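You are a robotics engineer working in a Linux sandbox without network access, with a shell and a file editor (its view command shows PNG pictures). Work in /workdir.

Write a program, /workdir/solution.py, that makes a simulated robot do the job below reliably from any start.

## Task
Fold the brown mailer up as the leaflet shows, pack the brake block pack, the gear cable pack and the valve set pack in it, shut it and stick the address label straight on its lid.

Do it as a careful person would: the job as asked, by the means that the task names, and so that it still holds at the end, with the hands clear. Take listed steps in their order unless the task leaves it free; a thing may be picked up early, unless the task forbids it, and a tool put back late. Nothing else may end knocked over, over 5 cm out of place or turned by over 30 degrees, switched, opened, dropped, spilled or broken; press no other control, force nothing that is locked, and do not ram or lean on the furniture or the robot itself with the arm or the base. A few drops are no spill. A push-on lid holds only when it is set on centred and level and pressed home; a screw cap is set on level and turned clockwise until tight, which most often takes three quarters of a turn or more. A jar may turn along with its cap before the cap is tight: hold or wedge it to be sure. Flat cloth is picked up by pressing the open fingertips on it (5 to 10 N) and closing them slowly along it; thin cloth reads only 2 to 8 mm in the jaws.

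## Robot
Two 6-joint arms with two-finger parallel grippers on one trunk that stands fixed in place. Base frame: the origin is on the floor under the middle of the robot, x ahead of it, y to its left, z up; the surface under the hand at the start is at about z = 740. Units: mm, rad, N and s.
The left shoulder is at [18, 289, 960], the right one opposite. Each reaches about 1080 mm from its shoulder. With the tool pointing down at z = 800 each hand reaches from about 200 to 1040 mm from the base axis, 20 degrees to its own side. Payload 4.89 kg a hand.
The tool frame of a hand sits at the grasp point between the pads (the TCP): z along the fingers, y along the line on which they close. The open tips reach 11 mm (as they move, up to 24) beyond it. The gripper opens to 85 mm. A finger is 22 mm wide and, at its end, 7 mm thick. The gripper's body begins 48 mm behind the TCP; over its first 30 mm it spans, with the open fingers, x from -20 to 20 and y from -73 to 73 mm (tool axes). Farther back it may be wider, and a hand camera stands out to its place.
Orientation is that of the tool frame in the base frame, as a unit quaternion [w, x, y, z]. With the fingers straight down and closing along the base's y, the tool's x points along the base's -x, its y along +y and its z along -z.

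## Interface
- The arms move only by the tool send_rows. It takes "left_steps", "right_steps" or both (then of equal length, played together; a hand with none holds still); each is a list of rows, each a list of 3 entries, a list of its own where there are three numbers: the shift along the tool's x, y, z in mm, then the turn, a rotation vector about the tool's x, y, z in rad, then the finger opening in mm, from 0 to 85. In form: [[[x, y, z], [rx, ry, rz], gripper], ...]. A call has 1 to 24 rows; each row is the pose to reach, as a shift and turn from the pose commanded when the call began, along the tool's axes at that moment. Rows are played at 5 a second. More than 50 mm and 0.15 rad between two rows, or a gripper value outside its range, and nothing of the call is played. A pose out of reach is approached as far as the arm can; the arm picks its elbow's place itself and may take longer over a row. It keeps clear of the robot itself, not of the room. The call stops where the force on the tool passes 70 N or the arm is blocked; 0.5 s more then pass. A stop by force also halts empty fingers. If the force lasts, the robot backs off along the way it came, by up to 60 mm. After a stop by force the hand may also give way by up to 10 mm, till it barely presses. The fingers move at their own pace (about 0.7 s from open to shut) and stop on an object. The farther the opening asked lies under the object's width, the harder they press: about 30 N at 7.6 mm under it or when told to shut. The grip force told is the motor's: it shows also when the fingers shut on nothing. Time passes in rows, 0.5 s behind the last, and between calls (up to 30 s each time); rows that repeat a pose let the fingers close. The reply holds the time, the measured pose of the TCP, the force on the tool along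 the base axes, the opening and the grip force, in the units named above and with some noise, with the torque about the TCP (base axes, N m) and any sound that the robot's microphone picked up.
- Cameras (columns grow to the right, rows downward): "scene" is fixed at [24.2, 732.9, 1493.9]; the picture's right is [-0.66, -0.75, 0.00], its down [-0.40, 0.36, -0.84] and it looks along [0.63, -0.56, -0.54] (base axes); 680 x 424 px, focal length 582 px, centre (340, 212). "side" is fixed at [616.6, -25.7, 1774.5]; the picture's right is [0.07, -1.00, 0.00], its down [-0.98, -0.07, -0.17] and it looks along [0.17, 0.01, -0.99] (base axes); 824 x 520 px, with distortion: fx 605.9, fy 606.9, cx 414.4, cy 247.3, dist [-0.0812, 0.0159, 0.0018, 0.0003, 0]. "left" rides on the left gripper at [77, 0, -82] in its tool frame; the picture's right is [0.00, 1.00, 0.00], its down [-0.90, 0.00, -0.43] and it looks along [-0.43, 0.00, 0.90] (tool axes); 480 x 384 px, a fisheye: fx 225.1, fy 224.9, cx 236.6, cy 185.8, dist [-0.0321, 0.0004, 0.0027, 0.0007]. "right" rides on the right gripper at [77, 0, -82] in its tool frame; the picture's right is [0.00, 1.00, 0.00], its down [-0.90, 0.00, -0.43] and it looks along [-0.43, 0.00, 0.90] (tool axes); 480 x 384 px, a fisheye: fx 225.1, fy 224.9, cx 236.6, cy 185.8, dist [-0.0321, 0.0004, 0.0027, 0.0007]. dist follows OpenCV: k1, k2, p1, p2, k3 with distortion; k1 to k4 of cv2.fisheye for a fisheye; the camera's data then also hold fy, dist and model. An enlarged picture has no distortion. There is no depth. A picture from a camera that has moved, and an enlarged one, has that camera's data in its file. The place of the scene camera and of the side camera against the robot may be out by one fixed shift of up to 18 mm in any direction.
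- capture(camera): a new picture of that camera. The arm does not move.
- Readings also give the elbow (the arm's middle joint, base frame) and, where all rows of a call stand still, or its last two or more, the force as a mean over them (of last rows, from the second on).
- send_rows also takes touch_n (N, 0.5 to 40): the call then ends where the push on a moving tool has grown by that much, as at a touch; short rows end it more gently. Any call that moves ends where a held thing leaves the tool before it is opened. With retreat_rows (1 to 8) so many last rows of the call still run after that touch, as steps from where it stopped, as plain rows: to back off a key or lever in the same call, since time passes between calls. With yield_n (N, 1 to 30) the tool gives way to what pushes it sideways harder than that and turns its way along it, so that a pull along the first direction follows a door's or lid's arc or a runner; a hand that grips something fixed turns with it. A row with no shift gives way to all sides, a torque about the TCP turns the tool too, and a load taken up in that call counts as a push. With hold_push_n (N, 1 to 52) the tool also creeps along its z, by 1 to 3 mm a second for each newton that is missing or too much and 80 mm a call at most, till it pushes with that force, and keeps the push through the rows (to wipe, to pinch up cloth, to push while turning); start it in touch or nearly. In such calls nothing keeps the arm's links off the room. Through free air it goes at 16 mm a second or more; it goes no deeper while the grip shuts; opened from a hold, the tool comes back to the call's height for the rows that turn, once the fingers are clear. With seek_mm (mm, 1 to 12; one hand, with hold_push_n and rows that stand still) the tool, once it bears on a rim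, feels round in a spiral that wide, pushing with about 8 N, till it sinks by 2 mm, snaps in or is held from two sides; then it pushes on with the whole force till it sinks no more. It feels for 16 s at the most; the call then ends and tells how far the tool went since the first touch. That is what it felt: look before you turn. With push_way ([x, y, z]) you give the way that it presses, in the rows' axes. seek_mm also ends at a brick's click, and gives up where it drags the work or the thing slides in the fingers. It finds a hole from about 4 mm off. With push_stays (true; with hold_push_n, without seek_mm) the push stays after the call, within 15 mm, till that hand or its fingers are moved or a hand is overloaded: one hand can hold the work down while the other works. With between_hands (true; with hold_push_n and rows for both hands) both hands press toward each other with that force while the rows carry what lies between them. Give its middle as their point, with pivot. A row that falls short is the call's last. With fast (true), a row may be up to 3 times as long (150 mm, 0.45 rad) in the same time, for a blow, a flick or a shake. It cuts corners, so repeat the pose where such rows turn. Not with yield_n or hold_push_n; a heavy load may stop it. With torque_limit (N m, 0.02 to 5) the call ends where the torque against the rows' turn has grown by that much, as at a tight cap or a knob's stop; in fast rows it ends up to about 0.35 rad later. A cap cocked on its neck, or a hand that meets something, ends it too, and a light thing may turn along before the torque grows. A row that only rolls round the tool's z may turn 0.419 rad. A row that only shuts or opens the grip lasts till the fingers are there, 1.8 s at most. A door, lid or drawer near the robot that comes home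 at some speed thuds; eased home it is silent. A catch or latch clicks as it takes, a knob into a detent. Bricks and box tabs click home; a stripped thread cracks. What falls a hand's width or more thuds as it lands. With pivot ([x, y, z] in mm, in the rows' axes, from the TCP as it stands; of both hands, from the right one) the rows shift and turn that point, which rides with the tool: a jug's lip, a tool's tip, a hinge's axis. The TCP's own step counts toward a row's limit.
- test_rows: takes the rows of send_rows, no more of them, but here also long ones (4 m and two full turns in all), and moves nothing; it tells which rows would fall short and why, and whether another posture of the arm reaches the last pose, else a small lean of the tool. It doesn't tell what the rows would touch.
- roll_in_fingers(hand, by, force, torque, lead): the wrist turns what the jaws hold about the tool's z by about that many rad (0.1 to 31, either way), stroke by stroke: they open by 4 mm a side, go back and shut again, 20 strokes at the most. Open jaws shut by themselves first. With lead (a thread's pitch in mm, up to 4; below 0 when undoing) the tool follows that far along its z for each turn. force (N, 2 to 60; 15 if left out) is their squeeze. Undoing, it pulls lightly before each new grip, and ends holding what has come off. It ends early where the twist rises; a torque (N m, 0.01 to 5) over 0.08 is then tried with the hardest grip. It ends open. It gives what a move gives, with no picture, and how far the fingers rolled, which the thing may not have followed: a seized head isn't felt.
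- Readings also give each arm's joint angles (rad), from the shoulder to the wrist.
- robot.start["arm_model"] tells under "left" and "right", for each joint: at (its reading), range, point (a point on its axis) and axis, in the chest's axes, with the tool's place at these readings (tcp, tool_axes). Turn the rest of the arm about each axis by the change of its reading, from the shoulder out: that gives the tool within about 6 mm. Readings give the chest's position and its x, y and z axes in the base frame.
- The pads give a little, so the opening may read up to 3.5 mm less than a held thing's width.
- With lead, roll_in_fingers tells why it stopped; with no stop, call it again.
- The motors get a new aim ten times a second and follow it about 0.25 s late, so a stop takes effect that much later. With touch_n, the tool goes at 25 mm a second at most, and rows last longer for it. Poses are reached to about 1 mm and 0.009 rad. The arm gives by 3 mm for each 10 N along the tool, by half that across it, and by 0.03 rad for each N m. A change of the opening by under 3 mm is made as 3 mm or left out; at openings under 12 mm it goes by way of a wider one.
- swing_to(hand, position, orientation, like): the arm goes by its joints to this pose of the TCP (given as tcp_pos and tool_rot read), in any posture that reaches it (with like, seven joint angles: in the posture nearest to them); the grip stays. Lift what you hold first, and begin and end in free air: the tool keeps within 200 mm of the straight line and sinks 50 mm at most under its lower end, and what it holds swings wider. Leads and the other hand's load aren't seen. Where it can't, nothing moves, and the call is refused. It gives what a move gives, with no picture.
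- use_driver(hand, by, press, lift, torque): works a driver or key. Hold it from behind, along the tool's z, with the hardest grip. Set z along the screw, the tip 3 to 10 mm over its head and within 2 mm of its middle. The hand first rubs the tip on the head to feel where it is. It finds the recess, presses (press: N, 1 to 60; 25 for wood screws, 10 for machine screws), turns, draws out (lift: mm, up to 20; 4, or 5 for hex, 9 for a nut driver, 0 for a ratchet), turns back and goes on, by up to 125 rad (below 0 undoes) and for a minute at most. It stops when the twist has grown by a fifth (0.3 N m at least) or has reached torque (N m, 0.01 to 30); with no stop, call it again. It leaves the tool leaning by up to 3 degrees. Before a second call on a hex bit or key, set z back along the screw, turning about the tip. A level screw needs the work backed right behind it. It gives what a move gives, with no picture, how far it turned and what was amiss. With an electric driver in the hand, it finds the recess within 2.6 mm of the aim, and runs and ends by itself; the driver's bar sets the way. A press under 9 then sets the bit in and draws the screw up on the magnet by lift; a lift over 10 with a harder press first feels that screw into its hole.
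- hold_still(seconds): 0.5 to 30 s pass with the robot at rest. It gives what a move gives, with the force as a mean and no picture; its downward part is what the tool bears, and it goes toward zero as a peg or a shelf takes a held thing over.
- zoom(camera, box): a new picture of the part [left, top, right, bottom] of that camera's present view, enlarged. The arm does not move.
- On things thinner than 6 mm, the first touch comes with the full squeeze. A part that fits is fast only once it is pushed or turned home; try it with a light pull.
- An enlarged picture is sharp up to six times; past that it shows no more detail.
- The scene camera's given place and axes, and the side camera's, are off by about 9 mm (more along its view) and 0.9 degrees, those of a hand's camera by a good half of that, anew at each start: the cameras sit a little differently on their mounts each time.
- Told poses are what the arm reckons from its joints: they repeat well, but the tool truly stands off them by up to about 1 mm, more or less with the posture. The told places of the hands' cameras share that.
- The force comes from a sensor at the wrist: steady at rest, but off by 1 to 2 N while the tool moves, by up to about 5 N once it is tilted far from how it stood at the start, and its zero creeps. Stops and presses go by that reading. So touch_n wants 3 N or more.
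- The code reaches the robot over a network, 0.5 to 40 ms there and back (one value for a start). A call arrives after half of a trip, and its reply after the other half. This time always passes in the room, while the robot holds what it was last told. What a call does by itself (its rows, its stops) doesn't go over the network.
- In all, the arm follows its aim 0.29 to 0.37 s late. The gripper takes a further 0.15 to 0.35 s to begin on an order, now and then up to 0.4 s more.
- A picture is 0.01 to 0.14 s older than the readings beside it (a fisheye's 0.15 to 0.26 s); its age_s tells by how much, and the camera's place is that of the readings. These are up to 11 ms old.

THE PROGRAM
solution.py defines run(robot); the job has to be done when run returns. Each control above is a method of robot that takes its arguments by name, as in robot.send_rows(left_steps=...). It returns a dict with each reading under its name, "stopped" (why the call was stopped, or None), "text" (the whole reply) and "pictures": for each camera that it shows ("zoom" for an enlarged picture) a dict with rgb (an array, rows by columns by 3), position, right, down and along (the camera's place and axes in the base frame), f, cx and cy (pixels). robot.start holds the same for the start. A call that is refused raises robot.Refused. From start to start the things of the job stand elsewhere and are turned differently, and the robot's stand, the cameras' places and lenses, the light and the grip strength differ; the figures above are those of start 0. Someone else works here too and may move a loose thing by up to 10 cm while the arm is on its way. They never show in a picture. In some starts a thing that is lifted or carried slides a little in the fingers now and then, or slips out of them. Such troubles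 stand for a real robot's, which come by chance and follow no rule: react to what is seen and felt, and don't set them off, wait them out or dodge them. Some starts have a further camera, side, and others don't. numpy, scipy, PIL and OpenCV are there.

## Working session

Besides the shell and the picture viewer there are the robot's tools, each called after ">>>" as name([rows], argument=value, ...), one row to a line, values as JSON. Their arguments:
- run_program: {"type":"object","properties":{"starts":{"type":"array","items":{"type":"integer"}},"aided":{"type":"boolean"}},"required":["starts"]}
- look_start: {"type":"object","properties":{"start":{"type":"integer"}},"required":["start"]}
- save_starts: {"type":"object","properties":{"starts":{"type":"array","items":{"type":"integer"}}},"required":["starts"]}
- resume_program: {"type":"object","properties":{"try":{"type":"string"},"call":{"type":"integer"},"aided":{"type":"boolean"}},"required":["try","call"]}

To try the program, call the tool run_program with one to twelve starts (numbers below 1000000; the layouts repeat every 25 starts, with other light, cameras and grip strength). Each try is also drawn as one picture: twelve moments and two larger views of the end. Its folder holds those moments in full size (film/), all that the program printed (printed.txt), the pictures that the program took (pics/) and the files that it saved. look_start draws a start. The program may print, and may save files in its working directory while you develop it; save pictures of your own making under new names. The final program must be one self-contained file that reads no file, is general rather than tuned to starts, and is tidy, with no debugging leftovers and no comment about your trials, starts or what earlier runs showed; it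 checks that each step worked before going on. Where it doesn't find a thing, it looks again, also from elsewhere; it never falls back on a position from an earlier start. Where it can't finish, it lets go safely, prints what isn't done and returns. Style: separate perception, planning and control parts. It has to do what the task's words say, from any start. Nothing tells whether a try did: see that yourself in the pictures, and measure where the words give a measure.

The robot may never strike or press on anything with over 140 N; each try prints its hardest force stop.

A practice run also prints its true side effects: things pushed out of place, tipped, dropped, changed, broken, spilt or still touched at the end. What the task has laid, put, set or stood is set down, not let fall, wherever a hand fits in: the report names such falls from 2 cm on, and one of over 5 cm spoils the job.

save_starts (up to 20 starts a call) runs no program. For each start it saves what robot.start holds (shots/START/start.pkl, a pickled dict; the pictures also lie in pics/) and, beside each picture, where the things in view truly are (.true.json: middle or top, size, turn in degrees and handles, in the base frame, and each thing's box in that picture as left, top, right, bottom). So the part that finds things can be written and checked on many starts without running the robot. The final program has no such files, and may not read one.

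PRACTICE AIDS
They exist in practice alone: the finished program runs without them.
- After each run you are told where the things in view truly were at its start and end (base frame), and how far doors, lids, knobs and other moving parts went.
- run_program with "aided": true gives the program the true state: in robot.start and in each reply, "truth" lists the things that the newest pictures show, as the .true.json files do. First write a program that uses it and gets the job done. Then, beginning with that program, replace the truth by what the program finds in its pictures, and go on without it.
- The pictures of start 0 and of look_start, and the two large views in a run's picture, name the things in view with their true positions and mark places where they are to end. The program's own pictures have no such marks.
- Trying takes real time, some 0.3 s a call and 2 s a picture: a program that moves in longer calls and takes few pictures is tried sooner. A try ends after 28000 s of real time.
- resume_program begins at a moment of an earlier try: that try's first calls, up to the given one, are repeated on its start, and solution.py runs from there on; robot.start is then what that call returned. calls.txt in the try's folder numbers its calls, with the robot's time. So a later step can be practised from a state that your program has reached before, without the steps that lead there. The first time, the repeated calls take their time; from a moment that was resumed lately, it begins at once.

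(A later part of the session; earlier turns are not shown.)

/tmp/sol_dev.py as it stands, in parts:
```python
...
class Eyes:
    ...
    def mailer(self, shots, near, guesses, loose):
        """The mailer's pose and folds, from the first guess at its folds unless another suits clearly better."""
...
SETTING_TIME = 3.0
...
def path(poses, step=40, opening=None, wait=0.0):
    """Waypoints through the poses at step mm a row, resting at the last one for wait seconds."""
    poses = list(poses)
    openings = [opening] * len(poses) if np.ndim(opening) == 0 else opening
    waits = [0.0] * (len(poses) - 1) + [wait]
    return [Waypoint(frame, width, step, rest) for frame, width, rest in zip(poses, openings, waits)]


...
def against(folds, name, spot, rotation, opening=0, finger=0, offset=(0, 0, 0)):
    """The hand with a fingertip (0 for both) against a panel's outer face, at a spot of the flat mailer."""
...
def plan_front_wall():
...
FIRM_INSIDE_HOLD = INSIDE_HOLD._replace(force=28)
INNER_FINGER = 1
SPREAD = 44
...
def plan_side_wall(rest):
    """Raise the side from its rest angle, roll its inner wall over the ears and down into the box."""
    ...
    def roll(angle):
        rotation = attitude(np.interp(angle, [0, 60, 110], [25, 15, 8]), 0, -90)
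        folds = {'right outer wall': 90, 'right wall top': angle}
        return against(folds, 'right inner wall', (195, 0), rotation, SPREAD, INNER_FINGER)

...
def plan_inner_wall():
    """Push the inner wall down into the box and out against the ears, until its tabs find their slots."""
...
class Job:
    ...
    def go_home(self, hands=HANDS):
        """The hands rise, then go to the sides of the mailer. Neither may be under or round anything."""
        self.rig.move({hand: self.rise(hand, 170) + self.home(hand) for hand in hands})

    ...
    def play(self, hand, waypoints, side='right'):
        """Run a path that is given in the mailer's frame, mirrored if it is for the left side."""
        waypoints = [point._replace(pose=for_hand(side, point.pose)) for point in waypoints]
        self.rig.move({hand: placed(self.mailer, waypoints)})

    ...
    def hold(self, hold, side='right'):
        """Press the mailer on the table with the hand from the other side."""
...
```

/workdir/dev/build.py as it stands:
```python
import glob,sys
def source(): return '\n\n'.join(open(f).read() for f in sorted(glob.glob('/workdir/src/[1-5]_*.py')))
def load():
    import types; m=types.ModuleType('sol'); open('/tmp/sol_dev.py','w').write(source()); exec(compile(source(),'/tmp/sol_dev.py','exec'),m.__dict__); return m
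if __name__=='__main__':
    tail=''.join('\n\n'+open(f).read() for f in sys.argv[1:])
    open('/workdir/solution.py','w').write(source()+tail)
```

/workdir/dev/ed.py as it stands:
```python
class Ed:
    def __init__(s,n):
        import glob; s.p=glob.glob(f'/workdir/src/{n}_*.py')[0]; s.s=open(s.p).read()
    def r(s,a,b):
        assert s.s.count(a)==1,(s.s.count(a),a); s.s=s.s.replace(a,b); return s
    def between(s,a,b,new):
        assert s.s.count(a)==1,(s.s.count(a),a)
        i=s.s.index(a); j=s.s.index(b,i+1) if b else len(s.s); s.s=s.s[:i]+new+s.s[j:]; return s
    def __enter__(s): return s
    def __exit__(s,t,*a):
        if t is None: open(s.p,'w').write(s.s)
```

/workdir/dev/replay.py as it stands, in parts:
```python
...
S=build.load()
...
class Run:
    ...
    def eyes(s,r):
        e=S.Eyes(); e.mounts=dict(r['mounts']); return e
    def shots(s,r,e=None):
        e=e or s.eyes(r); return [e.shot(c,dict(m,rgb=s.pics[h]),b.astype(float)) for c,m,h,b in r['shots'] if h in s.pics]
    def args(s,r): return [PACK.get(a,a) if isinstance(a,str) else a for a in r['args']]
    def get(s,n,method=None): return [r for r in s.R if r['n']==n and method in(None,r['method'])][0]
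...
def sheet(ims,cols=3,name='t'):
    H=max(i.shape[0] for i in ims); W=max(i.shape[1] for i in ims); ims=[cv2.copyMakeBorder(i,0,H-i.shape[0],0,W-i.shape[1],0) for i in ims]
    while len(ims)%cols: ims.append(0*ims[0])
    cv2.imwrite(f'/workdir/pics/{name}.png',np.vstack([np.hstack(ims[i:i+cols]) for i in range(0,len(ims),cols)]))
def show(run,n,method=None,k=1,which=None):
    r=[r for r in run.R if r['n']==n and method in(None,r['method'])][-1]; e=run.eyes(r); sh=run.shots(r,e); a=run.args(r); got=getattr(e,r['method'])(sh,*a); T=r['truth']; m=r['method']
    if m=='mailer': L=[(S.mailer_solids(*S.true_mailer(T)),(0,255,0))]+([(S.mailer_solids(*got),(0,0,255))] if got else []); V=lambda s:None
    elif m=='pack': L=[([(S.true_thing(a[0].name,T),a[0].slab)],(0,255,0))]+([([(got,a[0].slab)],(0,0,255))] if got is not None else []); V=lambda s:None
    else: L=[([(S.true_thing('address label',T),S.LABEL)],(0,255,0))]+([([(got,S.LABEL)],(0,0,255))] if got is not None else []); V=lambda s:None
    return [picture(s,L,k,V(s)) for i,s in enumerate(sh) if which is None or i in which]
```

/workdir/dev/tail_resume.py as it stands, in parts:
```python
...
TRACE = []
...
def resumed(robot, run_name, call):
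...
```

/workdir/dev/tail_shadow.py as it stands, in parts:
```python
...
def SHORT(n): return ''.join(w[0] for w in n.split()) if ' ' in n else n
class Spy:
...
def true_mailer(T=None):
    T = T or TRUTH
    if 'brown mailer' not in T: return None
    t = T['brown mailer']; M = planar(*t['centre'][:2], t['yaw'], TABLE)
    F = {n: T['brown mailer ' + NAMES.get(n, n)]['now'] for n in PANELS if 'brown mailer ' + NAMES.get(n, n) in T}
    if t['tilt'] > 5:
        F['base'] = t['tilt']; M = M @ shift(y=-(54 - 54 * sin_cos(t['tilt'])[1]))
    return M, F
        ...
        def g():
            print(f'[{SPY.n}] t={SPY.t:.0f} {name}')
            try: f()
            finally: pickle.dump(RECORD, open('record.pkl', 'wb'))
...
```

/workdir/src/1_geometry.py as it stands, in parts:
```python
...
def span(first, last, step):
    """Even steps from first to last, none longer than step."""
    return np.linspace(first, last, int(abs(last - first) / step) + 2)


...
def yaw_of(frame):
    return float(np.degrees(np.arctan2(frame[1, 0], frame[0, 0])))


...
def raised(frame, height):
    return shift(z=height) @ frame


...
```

>>> resume_program(try="064_start1", call=187, aided=true)

```text
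start 1: the program ran to its end; ended at 470 s after 21 calls; force stops 0; side effects: order box is still touched; picture: runs/065_start1/film.png
truly, at the start (base frame, mm): brown mailer middle [717.0, 28.0, 741.0], turned -91.0 degrees; brake block pack middle [856.0, -219.0, 749.0], turned -95.0 degrees; brown mailer inside top [721.0, 28.0, 743.0], turned -91.0 degrees; gear cable pack middle [743.0, -317.0, 748.0], turned 106.0 degrees; valve set pack middle [935.0, -322.0, 748.0], turned 75.0 degrees; address label middle [708.0, 331.0, 800.0], turned -59.0 degrees; brown mailer left front ear middle [637.0, 143.0, 741.0], turned to -0.0 degrees (shut 90.0, open 0.0); brown mailer left outer wall middle [719.0, 151.0, 741.0], turned to -0.0 degrees (shut 90.0, open 0.0); brown mailer left wall top middle [720.0, 184.0, 741.0], turned to 0.0 degrees (shut 90.0, open 0.0); brown mailer left inner wall middle [720.0, 216.0, 741.0], turned to 0.0 degrees (shut 90.0, open 0.0); brown mailer front wall middle [633.0, 30.0, 741.0], turned to 0.0 degrees (shut 90.0, open 0.0); brown mailer left back ear middle [801.0, 140.0, 741.0], turned to 0.0 degrees (shut 90.0, open 0.0); label stand middle [736.0, 347.0, 770.0], turned -59.0 degrees; brown mailer back wall middle [800.0, 27.0, 741.0], turned to -0.0 degrees (shut 90.0, open 0.0); brown mailer right inner wall middle [713.0, -160.0, 741.0], turned to 0.0 degrees (shut 90.0, open 0.0); brown mailer right front ear middle [632.0, -84.0, 741.0], turned to -0.0 degrees (shut 90.0, open 0.0)
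truly, at the end (base frame, mm): brown mailer middle [626.0, -61.0, 741.0], turned -89.0 degrees; brake block pack middle [856.0, -219.0, 749.0], turned -95.0 degrees; brown mailer inside top [630.0, -61.0, 743.0], turned -89.0 degrees; gear cable pack middle [743.0, -317.0, 748.0], turned 106.0 degrees; valve set pack middle [935.0, -322.0, 748.0], turned 75.0 degrees; address label middle [708.0, 331.0, 800.0], turned -59.0 degrees; brown mailer right wall top middle [627.0, -151.0, 801.0], turned to 80.3 degrees (shut 90.0, open 0.0); brown mailer left front ear middle [595.0, 29.0, 769.0], turned to 87.4 degrees (shut 90.0, open 0.0); brown mailer left back ear middle [655.0, 31.0, 769.0], turned to 85.4 degrees (shut 90.0, open 0.0); brown mailer right inner wall middle [627.0, -148.0, 773.0], turned to 98.9 degrees (shut 90.0, open 0.0); brown mailer right outer wall middle [627.0, -155.0, 771.0], turned to 89.6 degrees (shut 90.0, open 0.0); brown mailer front wall middle [572.0, -62.0, 771.0], turned to 90.3 degrees (shut 90.0, open 0.0); brown mailer back wall middle [679.0, -61.0, 771.0], turned to 91.2 degrees (shut 90.0, open 0.0); brown mailer right lid wing middle [696.0, -164.0, 851.0], turned to 1.2 degrees (shut 90.0, open 0.0); brown mailer right front ear middle [597.0, -152.0, 769.0], turned to 89.5 degrees (shut 90.0, open 0.0); brown mailer right back ear middle [656.0, -151.0, 769.0], turned to 89.5 degrees (shut 90.0, open 0.0)
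truly, parts that move: brown mailer left front ear turns from 90 (shut) to 0 (open) degrees: -0 at the start, -76.2 to 154.2 on the way, 87.4 at the end; brown mailer left outer wall turns from 90 (shut) to 0 (open) degrees: -0 at the start, -0 to 1 on the way, 0.1 at the end; brown mailer left wall top turns from 90 (shut) to 0 (open) degrees: 0 at the start, -0.8 to 0 on the way, -0.5 at the end; brown mailer left inner wall turns from 90 (shut) to 0 (open) degrees: 0 at the start, 0 to 0.9 on the way, 0.5 at the end; brown mailer front wall turns from 90 (shut) to 0 (open) degrees: 0 at the start, 0 to 160.4 on the way, 90.3 at the end; brown mailer left back ear turns from 90 (shut) to 0 (open) degrees: 0 at the start, -67.2 to 150.9 on the way, 85.4 at the end; brown mailer back wall turns from 90 (shut) to 0 (open) degrees: -0 at the start, -0 to 158.9 on the way, 91.2 at the end; brown mailer right inner wall turns from 90 (shut) to 0 (open) degrees: 0 at the start, 0 to 109.2 on the way, 98.9 at the end
   195 r[73,-1,49]F[0,1,3]w44 [625.0, -59.0] -89.0 fw=90 bw=91 row=90 rwt=71 riw=39
   196 r[75,-1,31]F[-1,2,1]w44 [625.0, -59.0] -89.0 fw=90 bw=91 row=89 rwt=79 riw=52
   197 r[77,-1,17]F[-1,2,2]w44 [625.0, -59.0] -89.0 fw=90 bw=91 row=88 rwt=95 riw=50
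   198 r[88,-1,13]F[-2,0,0]w44 [625.0, -59.0] -89.0 fw=90 bw=91 row=89 rwt=98 riw=59
   199 r[92,-1,15]F[-3,1,0]w44 [625.0, -59.0] -89.0 fw=90 bw=91 row=89 rwt=98 riw=63
   200 r[93,-2,17]F[-10,1,-1]w45 [626.0, -60.0] -89.0 fw=90 bw=91 row=89 rwt=97 riw=64
   201 r[98,-2,19]F[-9,1,-1]w45 [626.0, -61.0] -89.0 fw=90 bw=91 row=89 rwt=83 riw=83
   202 r[104,-2,21]F[-10,0,-3]w45 [626.0, -61.0] -89.0 fw=90 bw=91 row=90 rwt=71 riw=103
   203 r[109,-2,23]F[-10,3,-3]w45 [626.0, -61.0] -89.0 fw=90 bw=91 row=90 rwt=71 riw=109
   204 r[109,-3,23]F[-12,2,1]w46 [626.0, -61.0] -89.0 fw=90 bw=91 row=90 rwt=71 riw=109
   205 r[110,-2,21]F[-14,-1,8]w46 [626.0, -61.0] -89.0 fw=90 bw=91 row=90 rwt=80 riw=100
   206 r[110,-1,16]F[-14,1,8]w46 [626.0, -61.0] -89.0 fw=90 bw=91 row=90 rwt=80 riw=100
   207 r[92,-3,14]F[0,1,0]w44 [626.0, -61.0] -89.0 fw=90 bw=91 row=90 rwt=80 riw=99
   208 r[92,-2,75]F[-1,1,0]w44 [626.0, -61.0] -89.0 fw=90 bw=91 row=90 rwt=80 riw=99
 click, click
```

```bash
cd /workdir; cat > /tmp/e.py <<'EOF'
import sys; sys.path.insert(0,'/workdir/dev')
from ed import Ed
with Ed(3) as e:
    e.r("""        return against(folds, 'right inner wall', (195, 0), rotation, SPREAD, INNER_FINGER)
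""","""        spot = (np.interp(angle, [20, 80], [195, 170]), 0)
        return against(folds, 'right inner wall', spot, rotation, SPREAD, INNER_FINGER)
""")
    e.r("""            + path(poses, 12, openings) + path(map(roll, span(0, 80, 5)), 8) + plan_inner_wall())
""","""            + path(poses, 12, openings) + path(map(roll, span(0, 95, 5)), 8)
            + path([raised(roll(95), -6)], 2, wait=SETTING_TIME) + plan_inner_wall())
""")
    e.r('''    """Raise the side from its rest angle, roll its inner wall over the ears and down into the box."""''','''    """Raise the side from its rest angle, press its narrow top over the ears and roll the inner wall in."""''')
EOF
python3 /tmp/e.py; cat > /tmp/t.py <<'EOF'
def run(robot):
    job=resumed(robot,*(('064_start1',187) if robot.start['time_s']<600 else ('057_start4',315)))
    job.hold(FIRM_INSIDE_HOLD)
    W=plan_side_wall(30); n=len(plan_inner_wall())
    job.play('right',W[:-n-10])
    TRACE[:]=['front wall','back wall','right outer wall','right wall top','right inner wall']
    for a,b in ((-n-10,-n-5),(-n-5,-n-1),(-n-1,-n),(-n,-n+1),(-n+1,-n+3),(-n+3,-n+6),(-n+6,-n+9),(-n+9,None)):
        job.play('right',W[a:b])
    print(job.rig.heard)
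EOF
python3 dev/build.py dev/tail_shadow.py dev/tail_resume.py /tmp/t.py
```

```text
(no output)
```

>>> resume_program(try="057_start4", call=315, aided=true)

```text
start 4: the program ran to its end; ended at 730 s after 15 calls; force stops 0; side effects: order box is still touched; picture: runs/066_start4/film.png
truly, at the start (base frame, mm): brown mailer middle [861.0, 42.0, 741.0], turned 68.0 degrees; brake block pack middle [702.0, -214.0, 749.0], turned 13.0 degrees; brown mailer inside top [858.0, 44.0, 743.0], turned 68.0 degrees; gear cable pack middle [958.0, -191.0, 748.0], turned 10.0 degrees; valve set pack middle [895.0, -363.0, 748.0], turned -85.0 degrees; address label middle [885.0, 369.0, 800.0], turned -71.0 degrees; brown mailer right lid wing middle [747.0, 201.0, 741.0], turned to 0.0 degrees (shut 90.0, open 0.0); brown mailer tuck flap middle [636.0, 134.0, 741.0], turned to -0.0 degrees (shut 90.0, open 0.0); brown mailer lid middle [708.0, 105.0, 741.0], turned to -0.0 degrees (shut 90.0, open 0.0); brown mailer right back ear middle [828.0, 179.0, 741.0], turned to 0.0 degrees (shut 90.0, open 0.0); label stand middle [915.0, 379.0, 770.0], turned -71.0 degrees; brown mailer back wall middle [784.0, 74.0, 741.0], turned to -0.0 degrees (shut 90.0, open 0.0); brown mailer left inner wall middle [790.0, -132.0, 741.0], turned to 0.0 degrees (shut 90.0, open 0.0); brown mailer right wall top middle [920.0, 187.0, 741.0], turned to 0.0 degrees (shut 90.0, open 0.0); brown mailer right outer wall middle [908.0, 156.0, 741.0], turned to -0.0 degrees (shut 90.0, open 0.0); brown mailer right inner wall middle [932.0, 217.0, 741.0], turned to 0.0 degrees (shut 90.0, open 0.0)
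truly, at the end (base frame, mm): brown mailer middle [676.0, 12.0, 741.0], turned -90.0 degrees; brake block pack middle [712.0, -300.0, 749.0], turned 14.0 degrees; brown mailer inside top [680.0, 12.0, 743.0], turned -90.0 degrees; gear cable pack middle [958.0, -198.0, 748.0], turned 18.0 degrees; valve set pack middle [895.0, -363.0, 748.0], turned -85.0 degrees; address label middle [885.0, 369.0, 800.0], turned -71.0 degrees; brown mailer right wall top middle [676.0, -79.0, 801.0], turned to 80.1 degrees (shut 90.0, open 0.0); brown mailer left front ear middle [645.0, 106.0, 771.0], turned to 79.5 degrees (shut 90.0, open 0.0); brown mailer left back ear middle [709.0, 106.0, 771.0], turned to 79.5 degrees (shut 90.0, open 0.0); brown mailer right inner wall middle [676.0, -75.0, 773.0], turned to 99.1 degrees (shut 90.0, open 0.0); brown mailer right outer wall middle [676.0, -82.0, 771.0], turned to 89.6 degrees (shut 90.0, open 0.0); brown mailer front wall middle [621.0, 12.0, 771.0], turned to 87.6 degrees (shut 90.0, open 0.0); brown mailer back wall middle [731.0, 11.0, 771.0], turned to 87.6 degrees (shut 90.0, open 0.0); brown mailer right front ear middle [644.0, -78.0, 771.0], turned to 89.5 degrees (shut 90.0, open 0.0); brown mailer right back ear middle [707.0, -79.0, 771.0], turned to 89.5 degrees (shut 90.0, open 0.0); brown mailer right lid wing middle [754.0, -93.0, 849.0], turned to 1.0 degrees (shut 90.0, open 0.0)
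truly, parts that move: brown mailer right lid wing turns from 90 (shut) to 0 (open) degrees: 0 at the start, 0 to 1.1 on the way, 1 at the end; brown mailer tuck flap turns from 90 (shut) to 0 (open) degrees: -0 at the start, -1.1 to -0 on the way, -1.1 at the end; brown mailer lid turns from 90 (shut) to 0 (open) degrees: -0 at the start, -22.4 to -0 on the way, -22.4 at the end; brown mailer right back ear turns from 90 (shut) to 0 (open) degrees: 0 at the start, 0 to 90.1 on the way, 89.5 at the end; brown mailer back wall turns from 90 (shut) to 0 (open) degrees: -0 at the start, -0 to 87.6 on the way, 87.6 at the end; brown mailer left inner wall turns from 90 (shut) to 0 (open) degrees: 0 at the start, 0 to 0.3 on the way, 0.3 at the end; brown mailer right wall top turns from 90 (shut) to 0 (open) degrees: 0 at the start, 0 to 88.8 on the way, 80.1 at the end; brown mailer right outer wall turns from 90 (shut) to 0 (open) degrees: -0 at the start, -0 to 90.4 on the way, 89.6 at the end
   323 r[98,-1,62]F[0,0,4]w44 [676.0, 14.0] -90.0 fw=81 bw=84 row=86 rwt=72 riw=11
   324 r[100,0,59]F[0,0,5]w44 [676.0, 14.0] -90.0 fw=81 bw=84 row=84 rwt=85 riw=10
   325 r[99,0,54]F[-1,-1,6]w45 [676.0, 14.0] -90.0 fw=82 bw=84 row=86 rwt=81 riw=32
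   326 r[74,-1,54]F[1,1,0]w44 [676.0, 14.0] -90.0 fw=82 bw=84 row=90 rwt=79 riw=23
   327 r[78,-1,13]F[-1,1,0]w44 [676.0, 14.0] -90.0 fw=83 bw=84 row=89 rwt=89 riw=59
   328 r[109,-1,21]F[-12,0,-7]w46 [676.0, 12.0] -90.0 fw=84 bw=84 row=90 rwt=71 riw=109
   329 r[109,-1,16]F[-13,-1,8]w46 [676.0, 12.0] -90.0 fw=84 bw=84 row=90 rwt=80 riw=100
   330 r[92,-1,75]F[0,0,-1]w44 [676.0, 12.0] -90.0 fw=88 bw=88 row=90 rwt=80 riw=99
 click, click
```

```bash
cd /workdir; cat > /tmp/a.py <<'EOF'
import sys; sys.path.insert(0,'/workdir/dev')
from replay import *
r=Run('064_start12')
for x in r.R:
    if 130<x['n']<195 and x['method']=='mailer':
        M,F=S.true_mailer(x['truth']); print(x['n'],M[:2,3],S.yaw_of(M),{S.SHORT(k):round(v) for k,v in F.items() if abs(v)>2})
ims=show(r,158,'mailer')+show(r,173,'mailer')+show(r,181,'mailer')
sheet(ims)
EOF
python3 /tmp/a.py
```

```text
137 [726.12 -45.1 ] -89.0 {'bw': 27, 'base': 27}
144 [725. -45.] -89.0 {'bw': 26}
150 [725. -45.] -89.0 {'bw': 26}
158 [728.54 -44.19] -88.0 {'fw': 139, 'bw': 25, 'rfe': -40, 'lfe': -40, 'base': 26}
167 [722. -44.] -90.0 {'fw': 90, 'bw': 25, 'rfe': -40, 'lfe': -40}
173 [722. -44.] -90.0 {'fw': 90, 'bw': 25, 'rfe': -40, 'lfe': -40}
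181 [723.53 -42.  ] -90.0 {'fw': 96, 'bw': 25, 'rfe': -44, 'lfe': -44, 'base': 26}
187 [727. -44.] -88.0 {'fw': 95, 'bw': 24, 'rfe': -44, 'lfe': -44}
192 [724.34 -40.24] -87.0 {'fw': 94, 'bw': 24, 'rfe': -44, 'lfe': -44, 'base': 24}
```

View /workdir/pics/t.png

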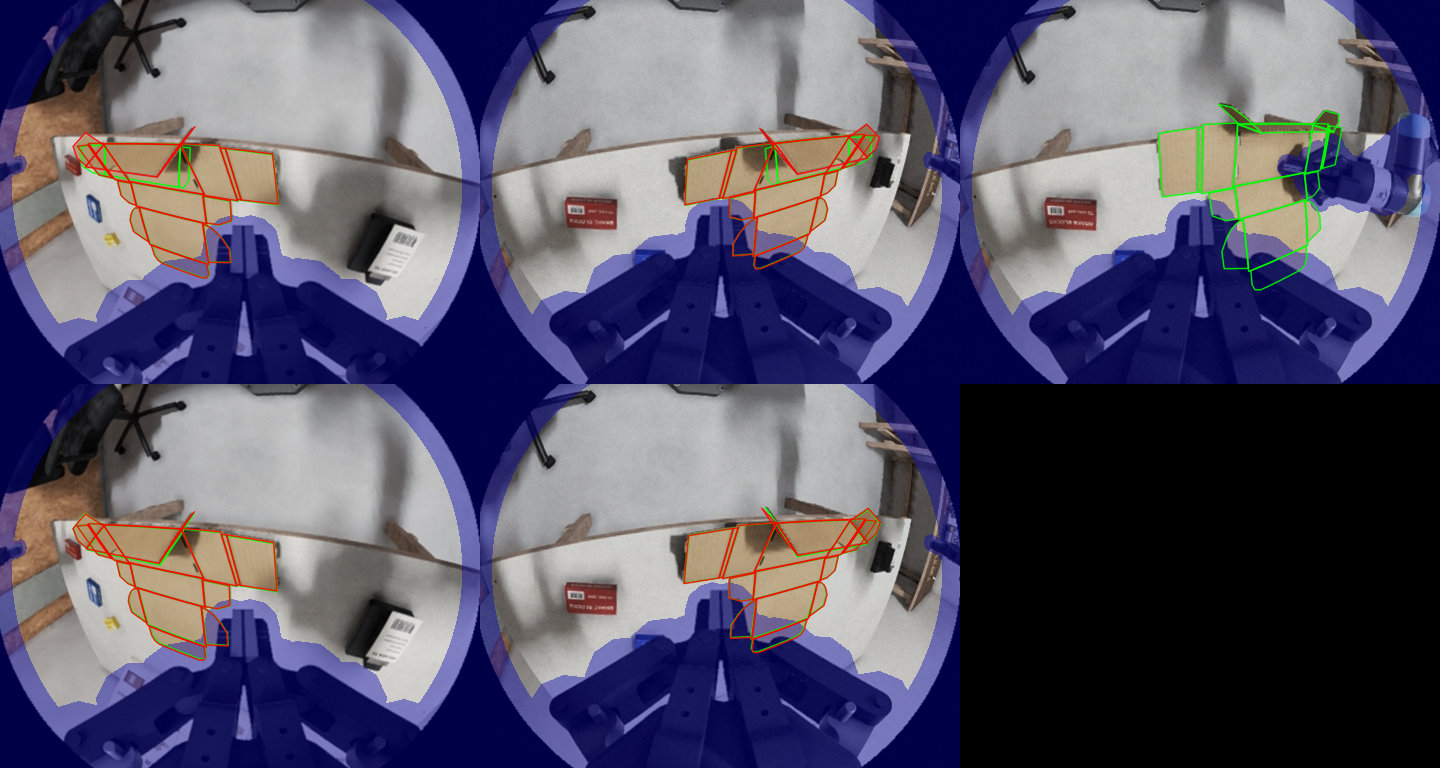

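```bash
cd /workdir; cat > /tmp/a.py <<'EOF'
import sys; sys.path.insert(0,'/workdir/dev')
from replay import *
r=Run('064_start12'); x=r.get(150); e=r.eyes(x); g=e.mailer(r.shots(x,e),*r.args(x))
open('/tmp/t.py','w').write(f'''
def run(robot):
    job=resumed(robot,'064_start12',150)
    job.mailer=np.array({g[0].tolist()})
    W=plan_front_wall()
    TRACE[:]=['front wall','right front ear','left front ear','right outer wall','left outer wall','base']
    job.play('right',W[:-22])
    for a,b in ((-22,-17),(-17,-12),(-12,-11),(-11,-9),(-9,-7),(-7,-5),(-5,-2),(-2,None)):
        job.play('right',W[a:b])
    job.go_home()
''')
EOF
python3 /tmp/a.py; python3 dev/build.py dev/tail_shadow.py dev/tail_resume.py /tmp/t.py;  sed -n '150,158p' runs/064_start12/calls.txt
```

```text
150 264.2 s capture
151 270.0 s send_rows
152 275.5 s send_rows
153 281.0 s send_rows
154 284.3 s send_rows
155 288.6 s send_rows
156 289.7 s hold_still
157 289.7 s capture
158 289.7 s capture
```

>>> resume_program(try="064_start12", call=150, aided=true)

```text
start 12: the program ran to its end; ended at 295 s after 12 calls; force stops 0; side effects: none; picture: runs/067_start12/film.png
truly, at the start (base frame, mm): brown mailer middle [869.0, 8.0, 741.0], turned 67.0 degrees; brake block pack middle [756.0, -323.0, 749.0], turned -103.0 degrees; brown mailer inside top [865.0, 9.0, 743.0], turned 67.0 degrees; gear cable pack middle [922.0, -305.0, 748.0], turned 122.0 degrees; valve set pack middle [1005.0, -124.0, 748.0], turned 116.0 degrees; address label middle [781.0, 348.0, 800.0], turned -98.0 degrees; brown mailer tuck flap middle [645.0, 105.0, 741.0], turned to -0.0 degrees (shut 90.0, open 0.0); brown mailer right lid wing middle [758.0, 169.0, 741.0], turned to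 0.0 degrees (shut 90.0, open 0.0); brown mailer lid middle [717.0, 73.0, 741.0], turned to -0.0 degrees (shut 90.0, open 0.0); label stand middle [812.0, 344.0, 770.0], turned -98.0 degrees; brown mailer right back ear middle [839.0, 145.0, 741.0], turned to 0.0 degrees (shut 90.0, open 0.0); brown mailer back wall middle [792.0, 41.0, 741.0], turned to -0.0 degrees (shut 90.0, open 0.0); brown mailer left lid wing middle [675.0, -21.0, 741.0], turned to 0.0 degrees (shut 90.0, open 0.0); brown mailer left inner wall middle [794.0, -165.0, 741.0], turned to 0.0 degrees (shut 90.0, open 0.0); brown mailer left wall top middle [807.0, -135.0, 741.0], turned to 0.0 degrees (shut 90.0, open 0.0); brown mailer left back ear middle [748.0, -64.0, 741.0], turned to 0.0 degrees (shut 90.0, open 0.0)
truly, at the end (base frame, mm): brown mailer middle [734.0, -43.0, 765.0], turned -87.0 degrees; brake block pack middle [772.0, -400.0, 749.0], turned -103.0 degrees; brown mailer inside top [738.0, -43.0, 765.0], turned -87.0 degrees; gear cable pack middle [900.0, -334.0, 748.0], turned 164.0 degrees; valve set pack middle [994.0, -289.0, 748.0], turned 116.0 degrees; address label middle [781.0, 348.0, 800.0], turned -98.0 degrees; brown mailer left front ear middle [680.0, 62.0, 821.0], turned to -40.0 degrees (shut 90.0, open 0.0); brown mailer right front ear middle [690.0, -154.0, 821.0], turned to -40.0 degrees (shut 90.0, open 0.0); brown mailer left inner wall middle [725.0, 145.0, 766.0], turned to 0.1 degrees (shut 90.0, open 0.0); brown mailer left wall top middle [727.0, 112.0, 766.0], turned to -0.1 degrees (shut 90.0, open 0.0); brown mailer right inner wall middle [743.0, -231.0, 766.0], turned to -0.1 degrees (shut 90.0, open 0.0); brown mailer right wall top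 middle [741.0, -199.0, 766.0], turned to 0.1 degrees (shut 90.0, open 0.0); brown mailer left outer wall middle [728.0, 79.0, 765.0], turned to 0.3 degrees (shut 90.0, open 0.0); brown mailer right outer wall middle [740.0, -166.0, 765.0], turned to 0.3 degrees (shut 90.0, open 0.0); brown mailer left back ear middle [805.0, 74.0, 742.0], turned to 0.3 degrees (shut 90.0, open 0.0); label stand middle [812.0, 344.0, 770.0], turned -98.0 degrees
truly, parts that move: brown mailer tuck flap turns from 90 (shut) to 0 (open) degrees: -0 at the start, -0 to 0.2 on the way, 0.2 at the end; brown mailer right lid wing turns from 90 (shut) to 0 (open) degrees: 0 at the start, 0 to 0.3 on the way, 0.3 at the end; brown mailer lid turns from 90 (shut) to 0 (open) degrees: -0 at the start, -0.1 to 0.5 on the way, -0.1 at the end; brown mailer right back ear turns from 90 (shut) to 0 (open) degrees: 0 at the start, 0 to 0.3 on the way, 0.3 at the end; brown mailer back wall turns from 90 (shut) to 0 (open) degrees: -0 at the start, -0 to 59.4 on the way, 25.5 at the end; brown mailer left lid wing turns from 90 (shut) to 0 (open) degrees: 0 at the start, 0 to 0.4 on the way, 0.1 at the end; brown mailer left inner wall turns from 90 (shut) to 0 (open) degrees: 0 at the start, -0.1 to 0.2 on the way, 0.1 at the end; brown mailer left wall top turns from 90 (shut) to 0 (open) degrees: 0 at the start, -0.4 to 0.4 on the way, -0.1 at the end
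   152 r[38,-111,15]F[8,-1,-4]w0 [727.0, -46.0] -89.0 fw=22 rfe=0 lfe=0 row=1 low=1 base=0
   153 r[38,-52,51]F[1,-3,-1]w0 [727.0, -46.0] -89.0 fw=105 rfe=0 lfe=0 row=1 low=1 base=0
   154 r[37,-30,41]F[2,-3,2]w0 [727.0, -46.0] -88.0 fw=130 rfe=0 lfe=0 row=0 low=0 base=0
   155 r[37,-19,28]F[4,-8,14]w0 [730.0, -46.0] -87.0 fw=148 rfe=-30 lfe=-30 row=1 low=1 base=0
   156 r[37,-14,18]F[3,-1,10]w0 [730.0, -46.0] -87.0 fw=160 rfe=-74 lfe=-74 row=1 low=1 base=0
   157 r[37,-25,32]F[2,1,-2]w0 [730.0, -46.0] -87.0 fw=144 rfe=-40 lfe=-40 row=1 low=1 base=0
   158 r[37,-38,44]F[1,1,-1]w0 [730.0, -46.0] -87.0 fw=144 rfe=-40 lfe=-40 row=1 low=1 base=0
   159 r[36,-54,50]F[2,1,-1]w0 [730.0, -46.0] -87.0 fw=144 rfe=-40 lfe=-40 row=1 low=1 base=0
   160 r[35,-79,49]F[4,2,-1]w0 [730.0, -46.0] -87.0 fw=144 rfe=-40 lfe=-40 row=1 low=1 base=0
   161 r[35,-101,115]F[5,2,-1]w0 [730.0, -46.0] -87.0 fw=144 rfe=-40 lfe=-40 row=1 low=1 base=0
   162 r[236,-51,190]F[-1,0,0]w0 [734.0, -43.0] -87.0 fw=144 rfe=-40 lfe=-40 row=0 low=0 base=26
```

```bash
cd /workdir; ls; wc src/*.py
```

```text
dev
geom_truth.py
pics
runs
shots
solution.py
src
start0
survey.py
  274  1535 11489 src/1_geometry.py
  353  2167 18061 src/2_perception.py
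  654  4067 30918 src/3_planning.py
  160   840  8007 src/4_control.py
  538  2605 26396 src/5_job.py
 1979 11214 94871 total
```

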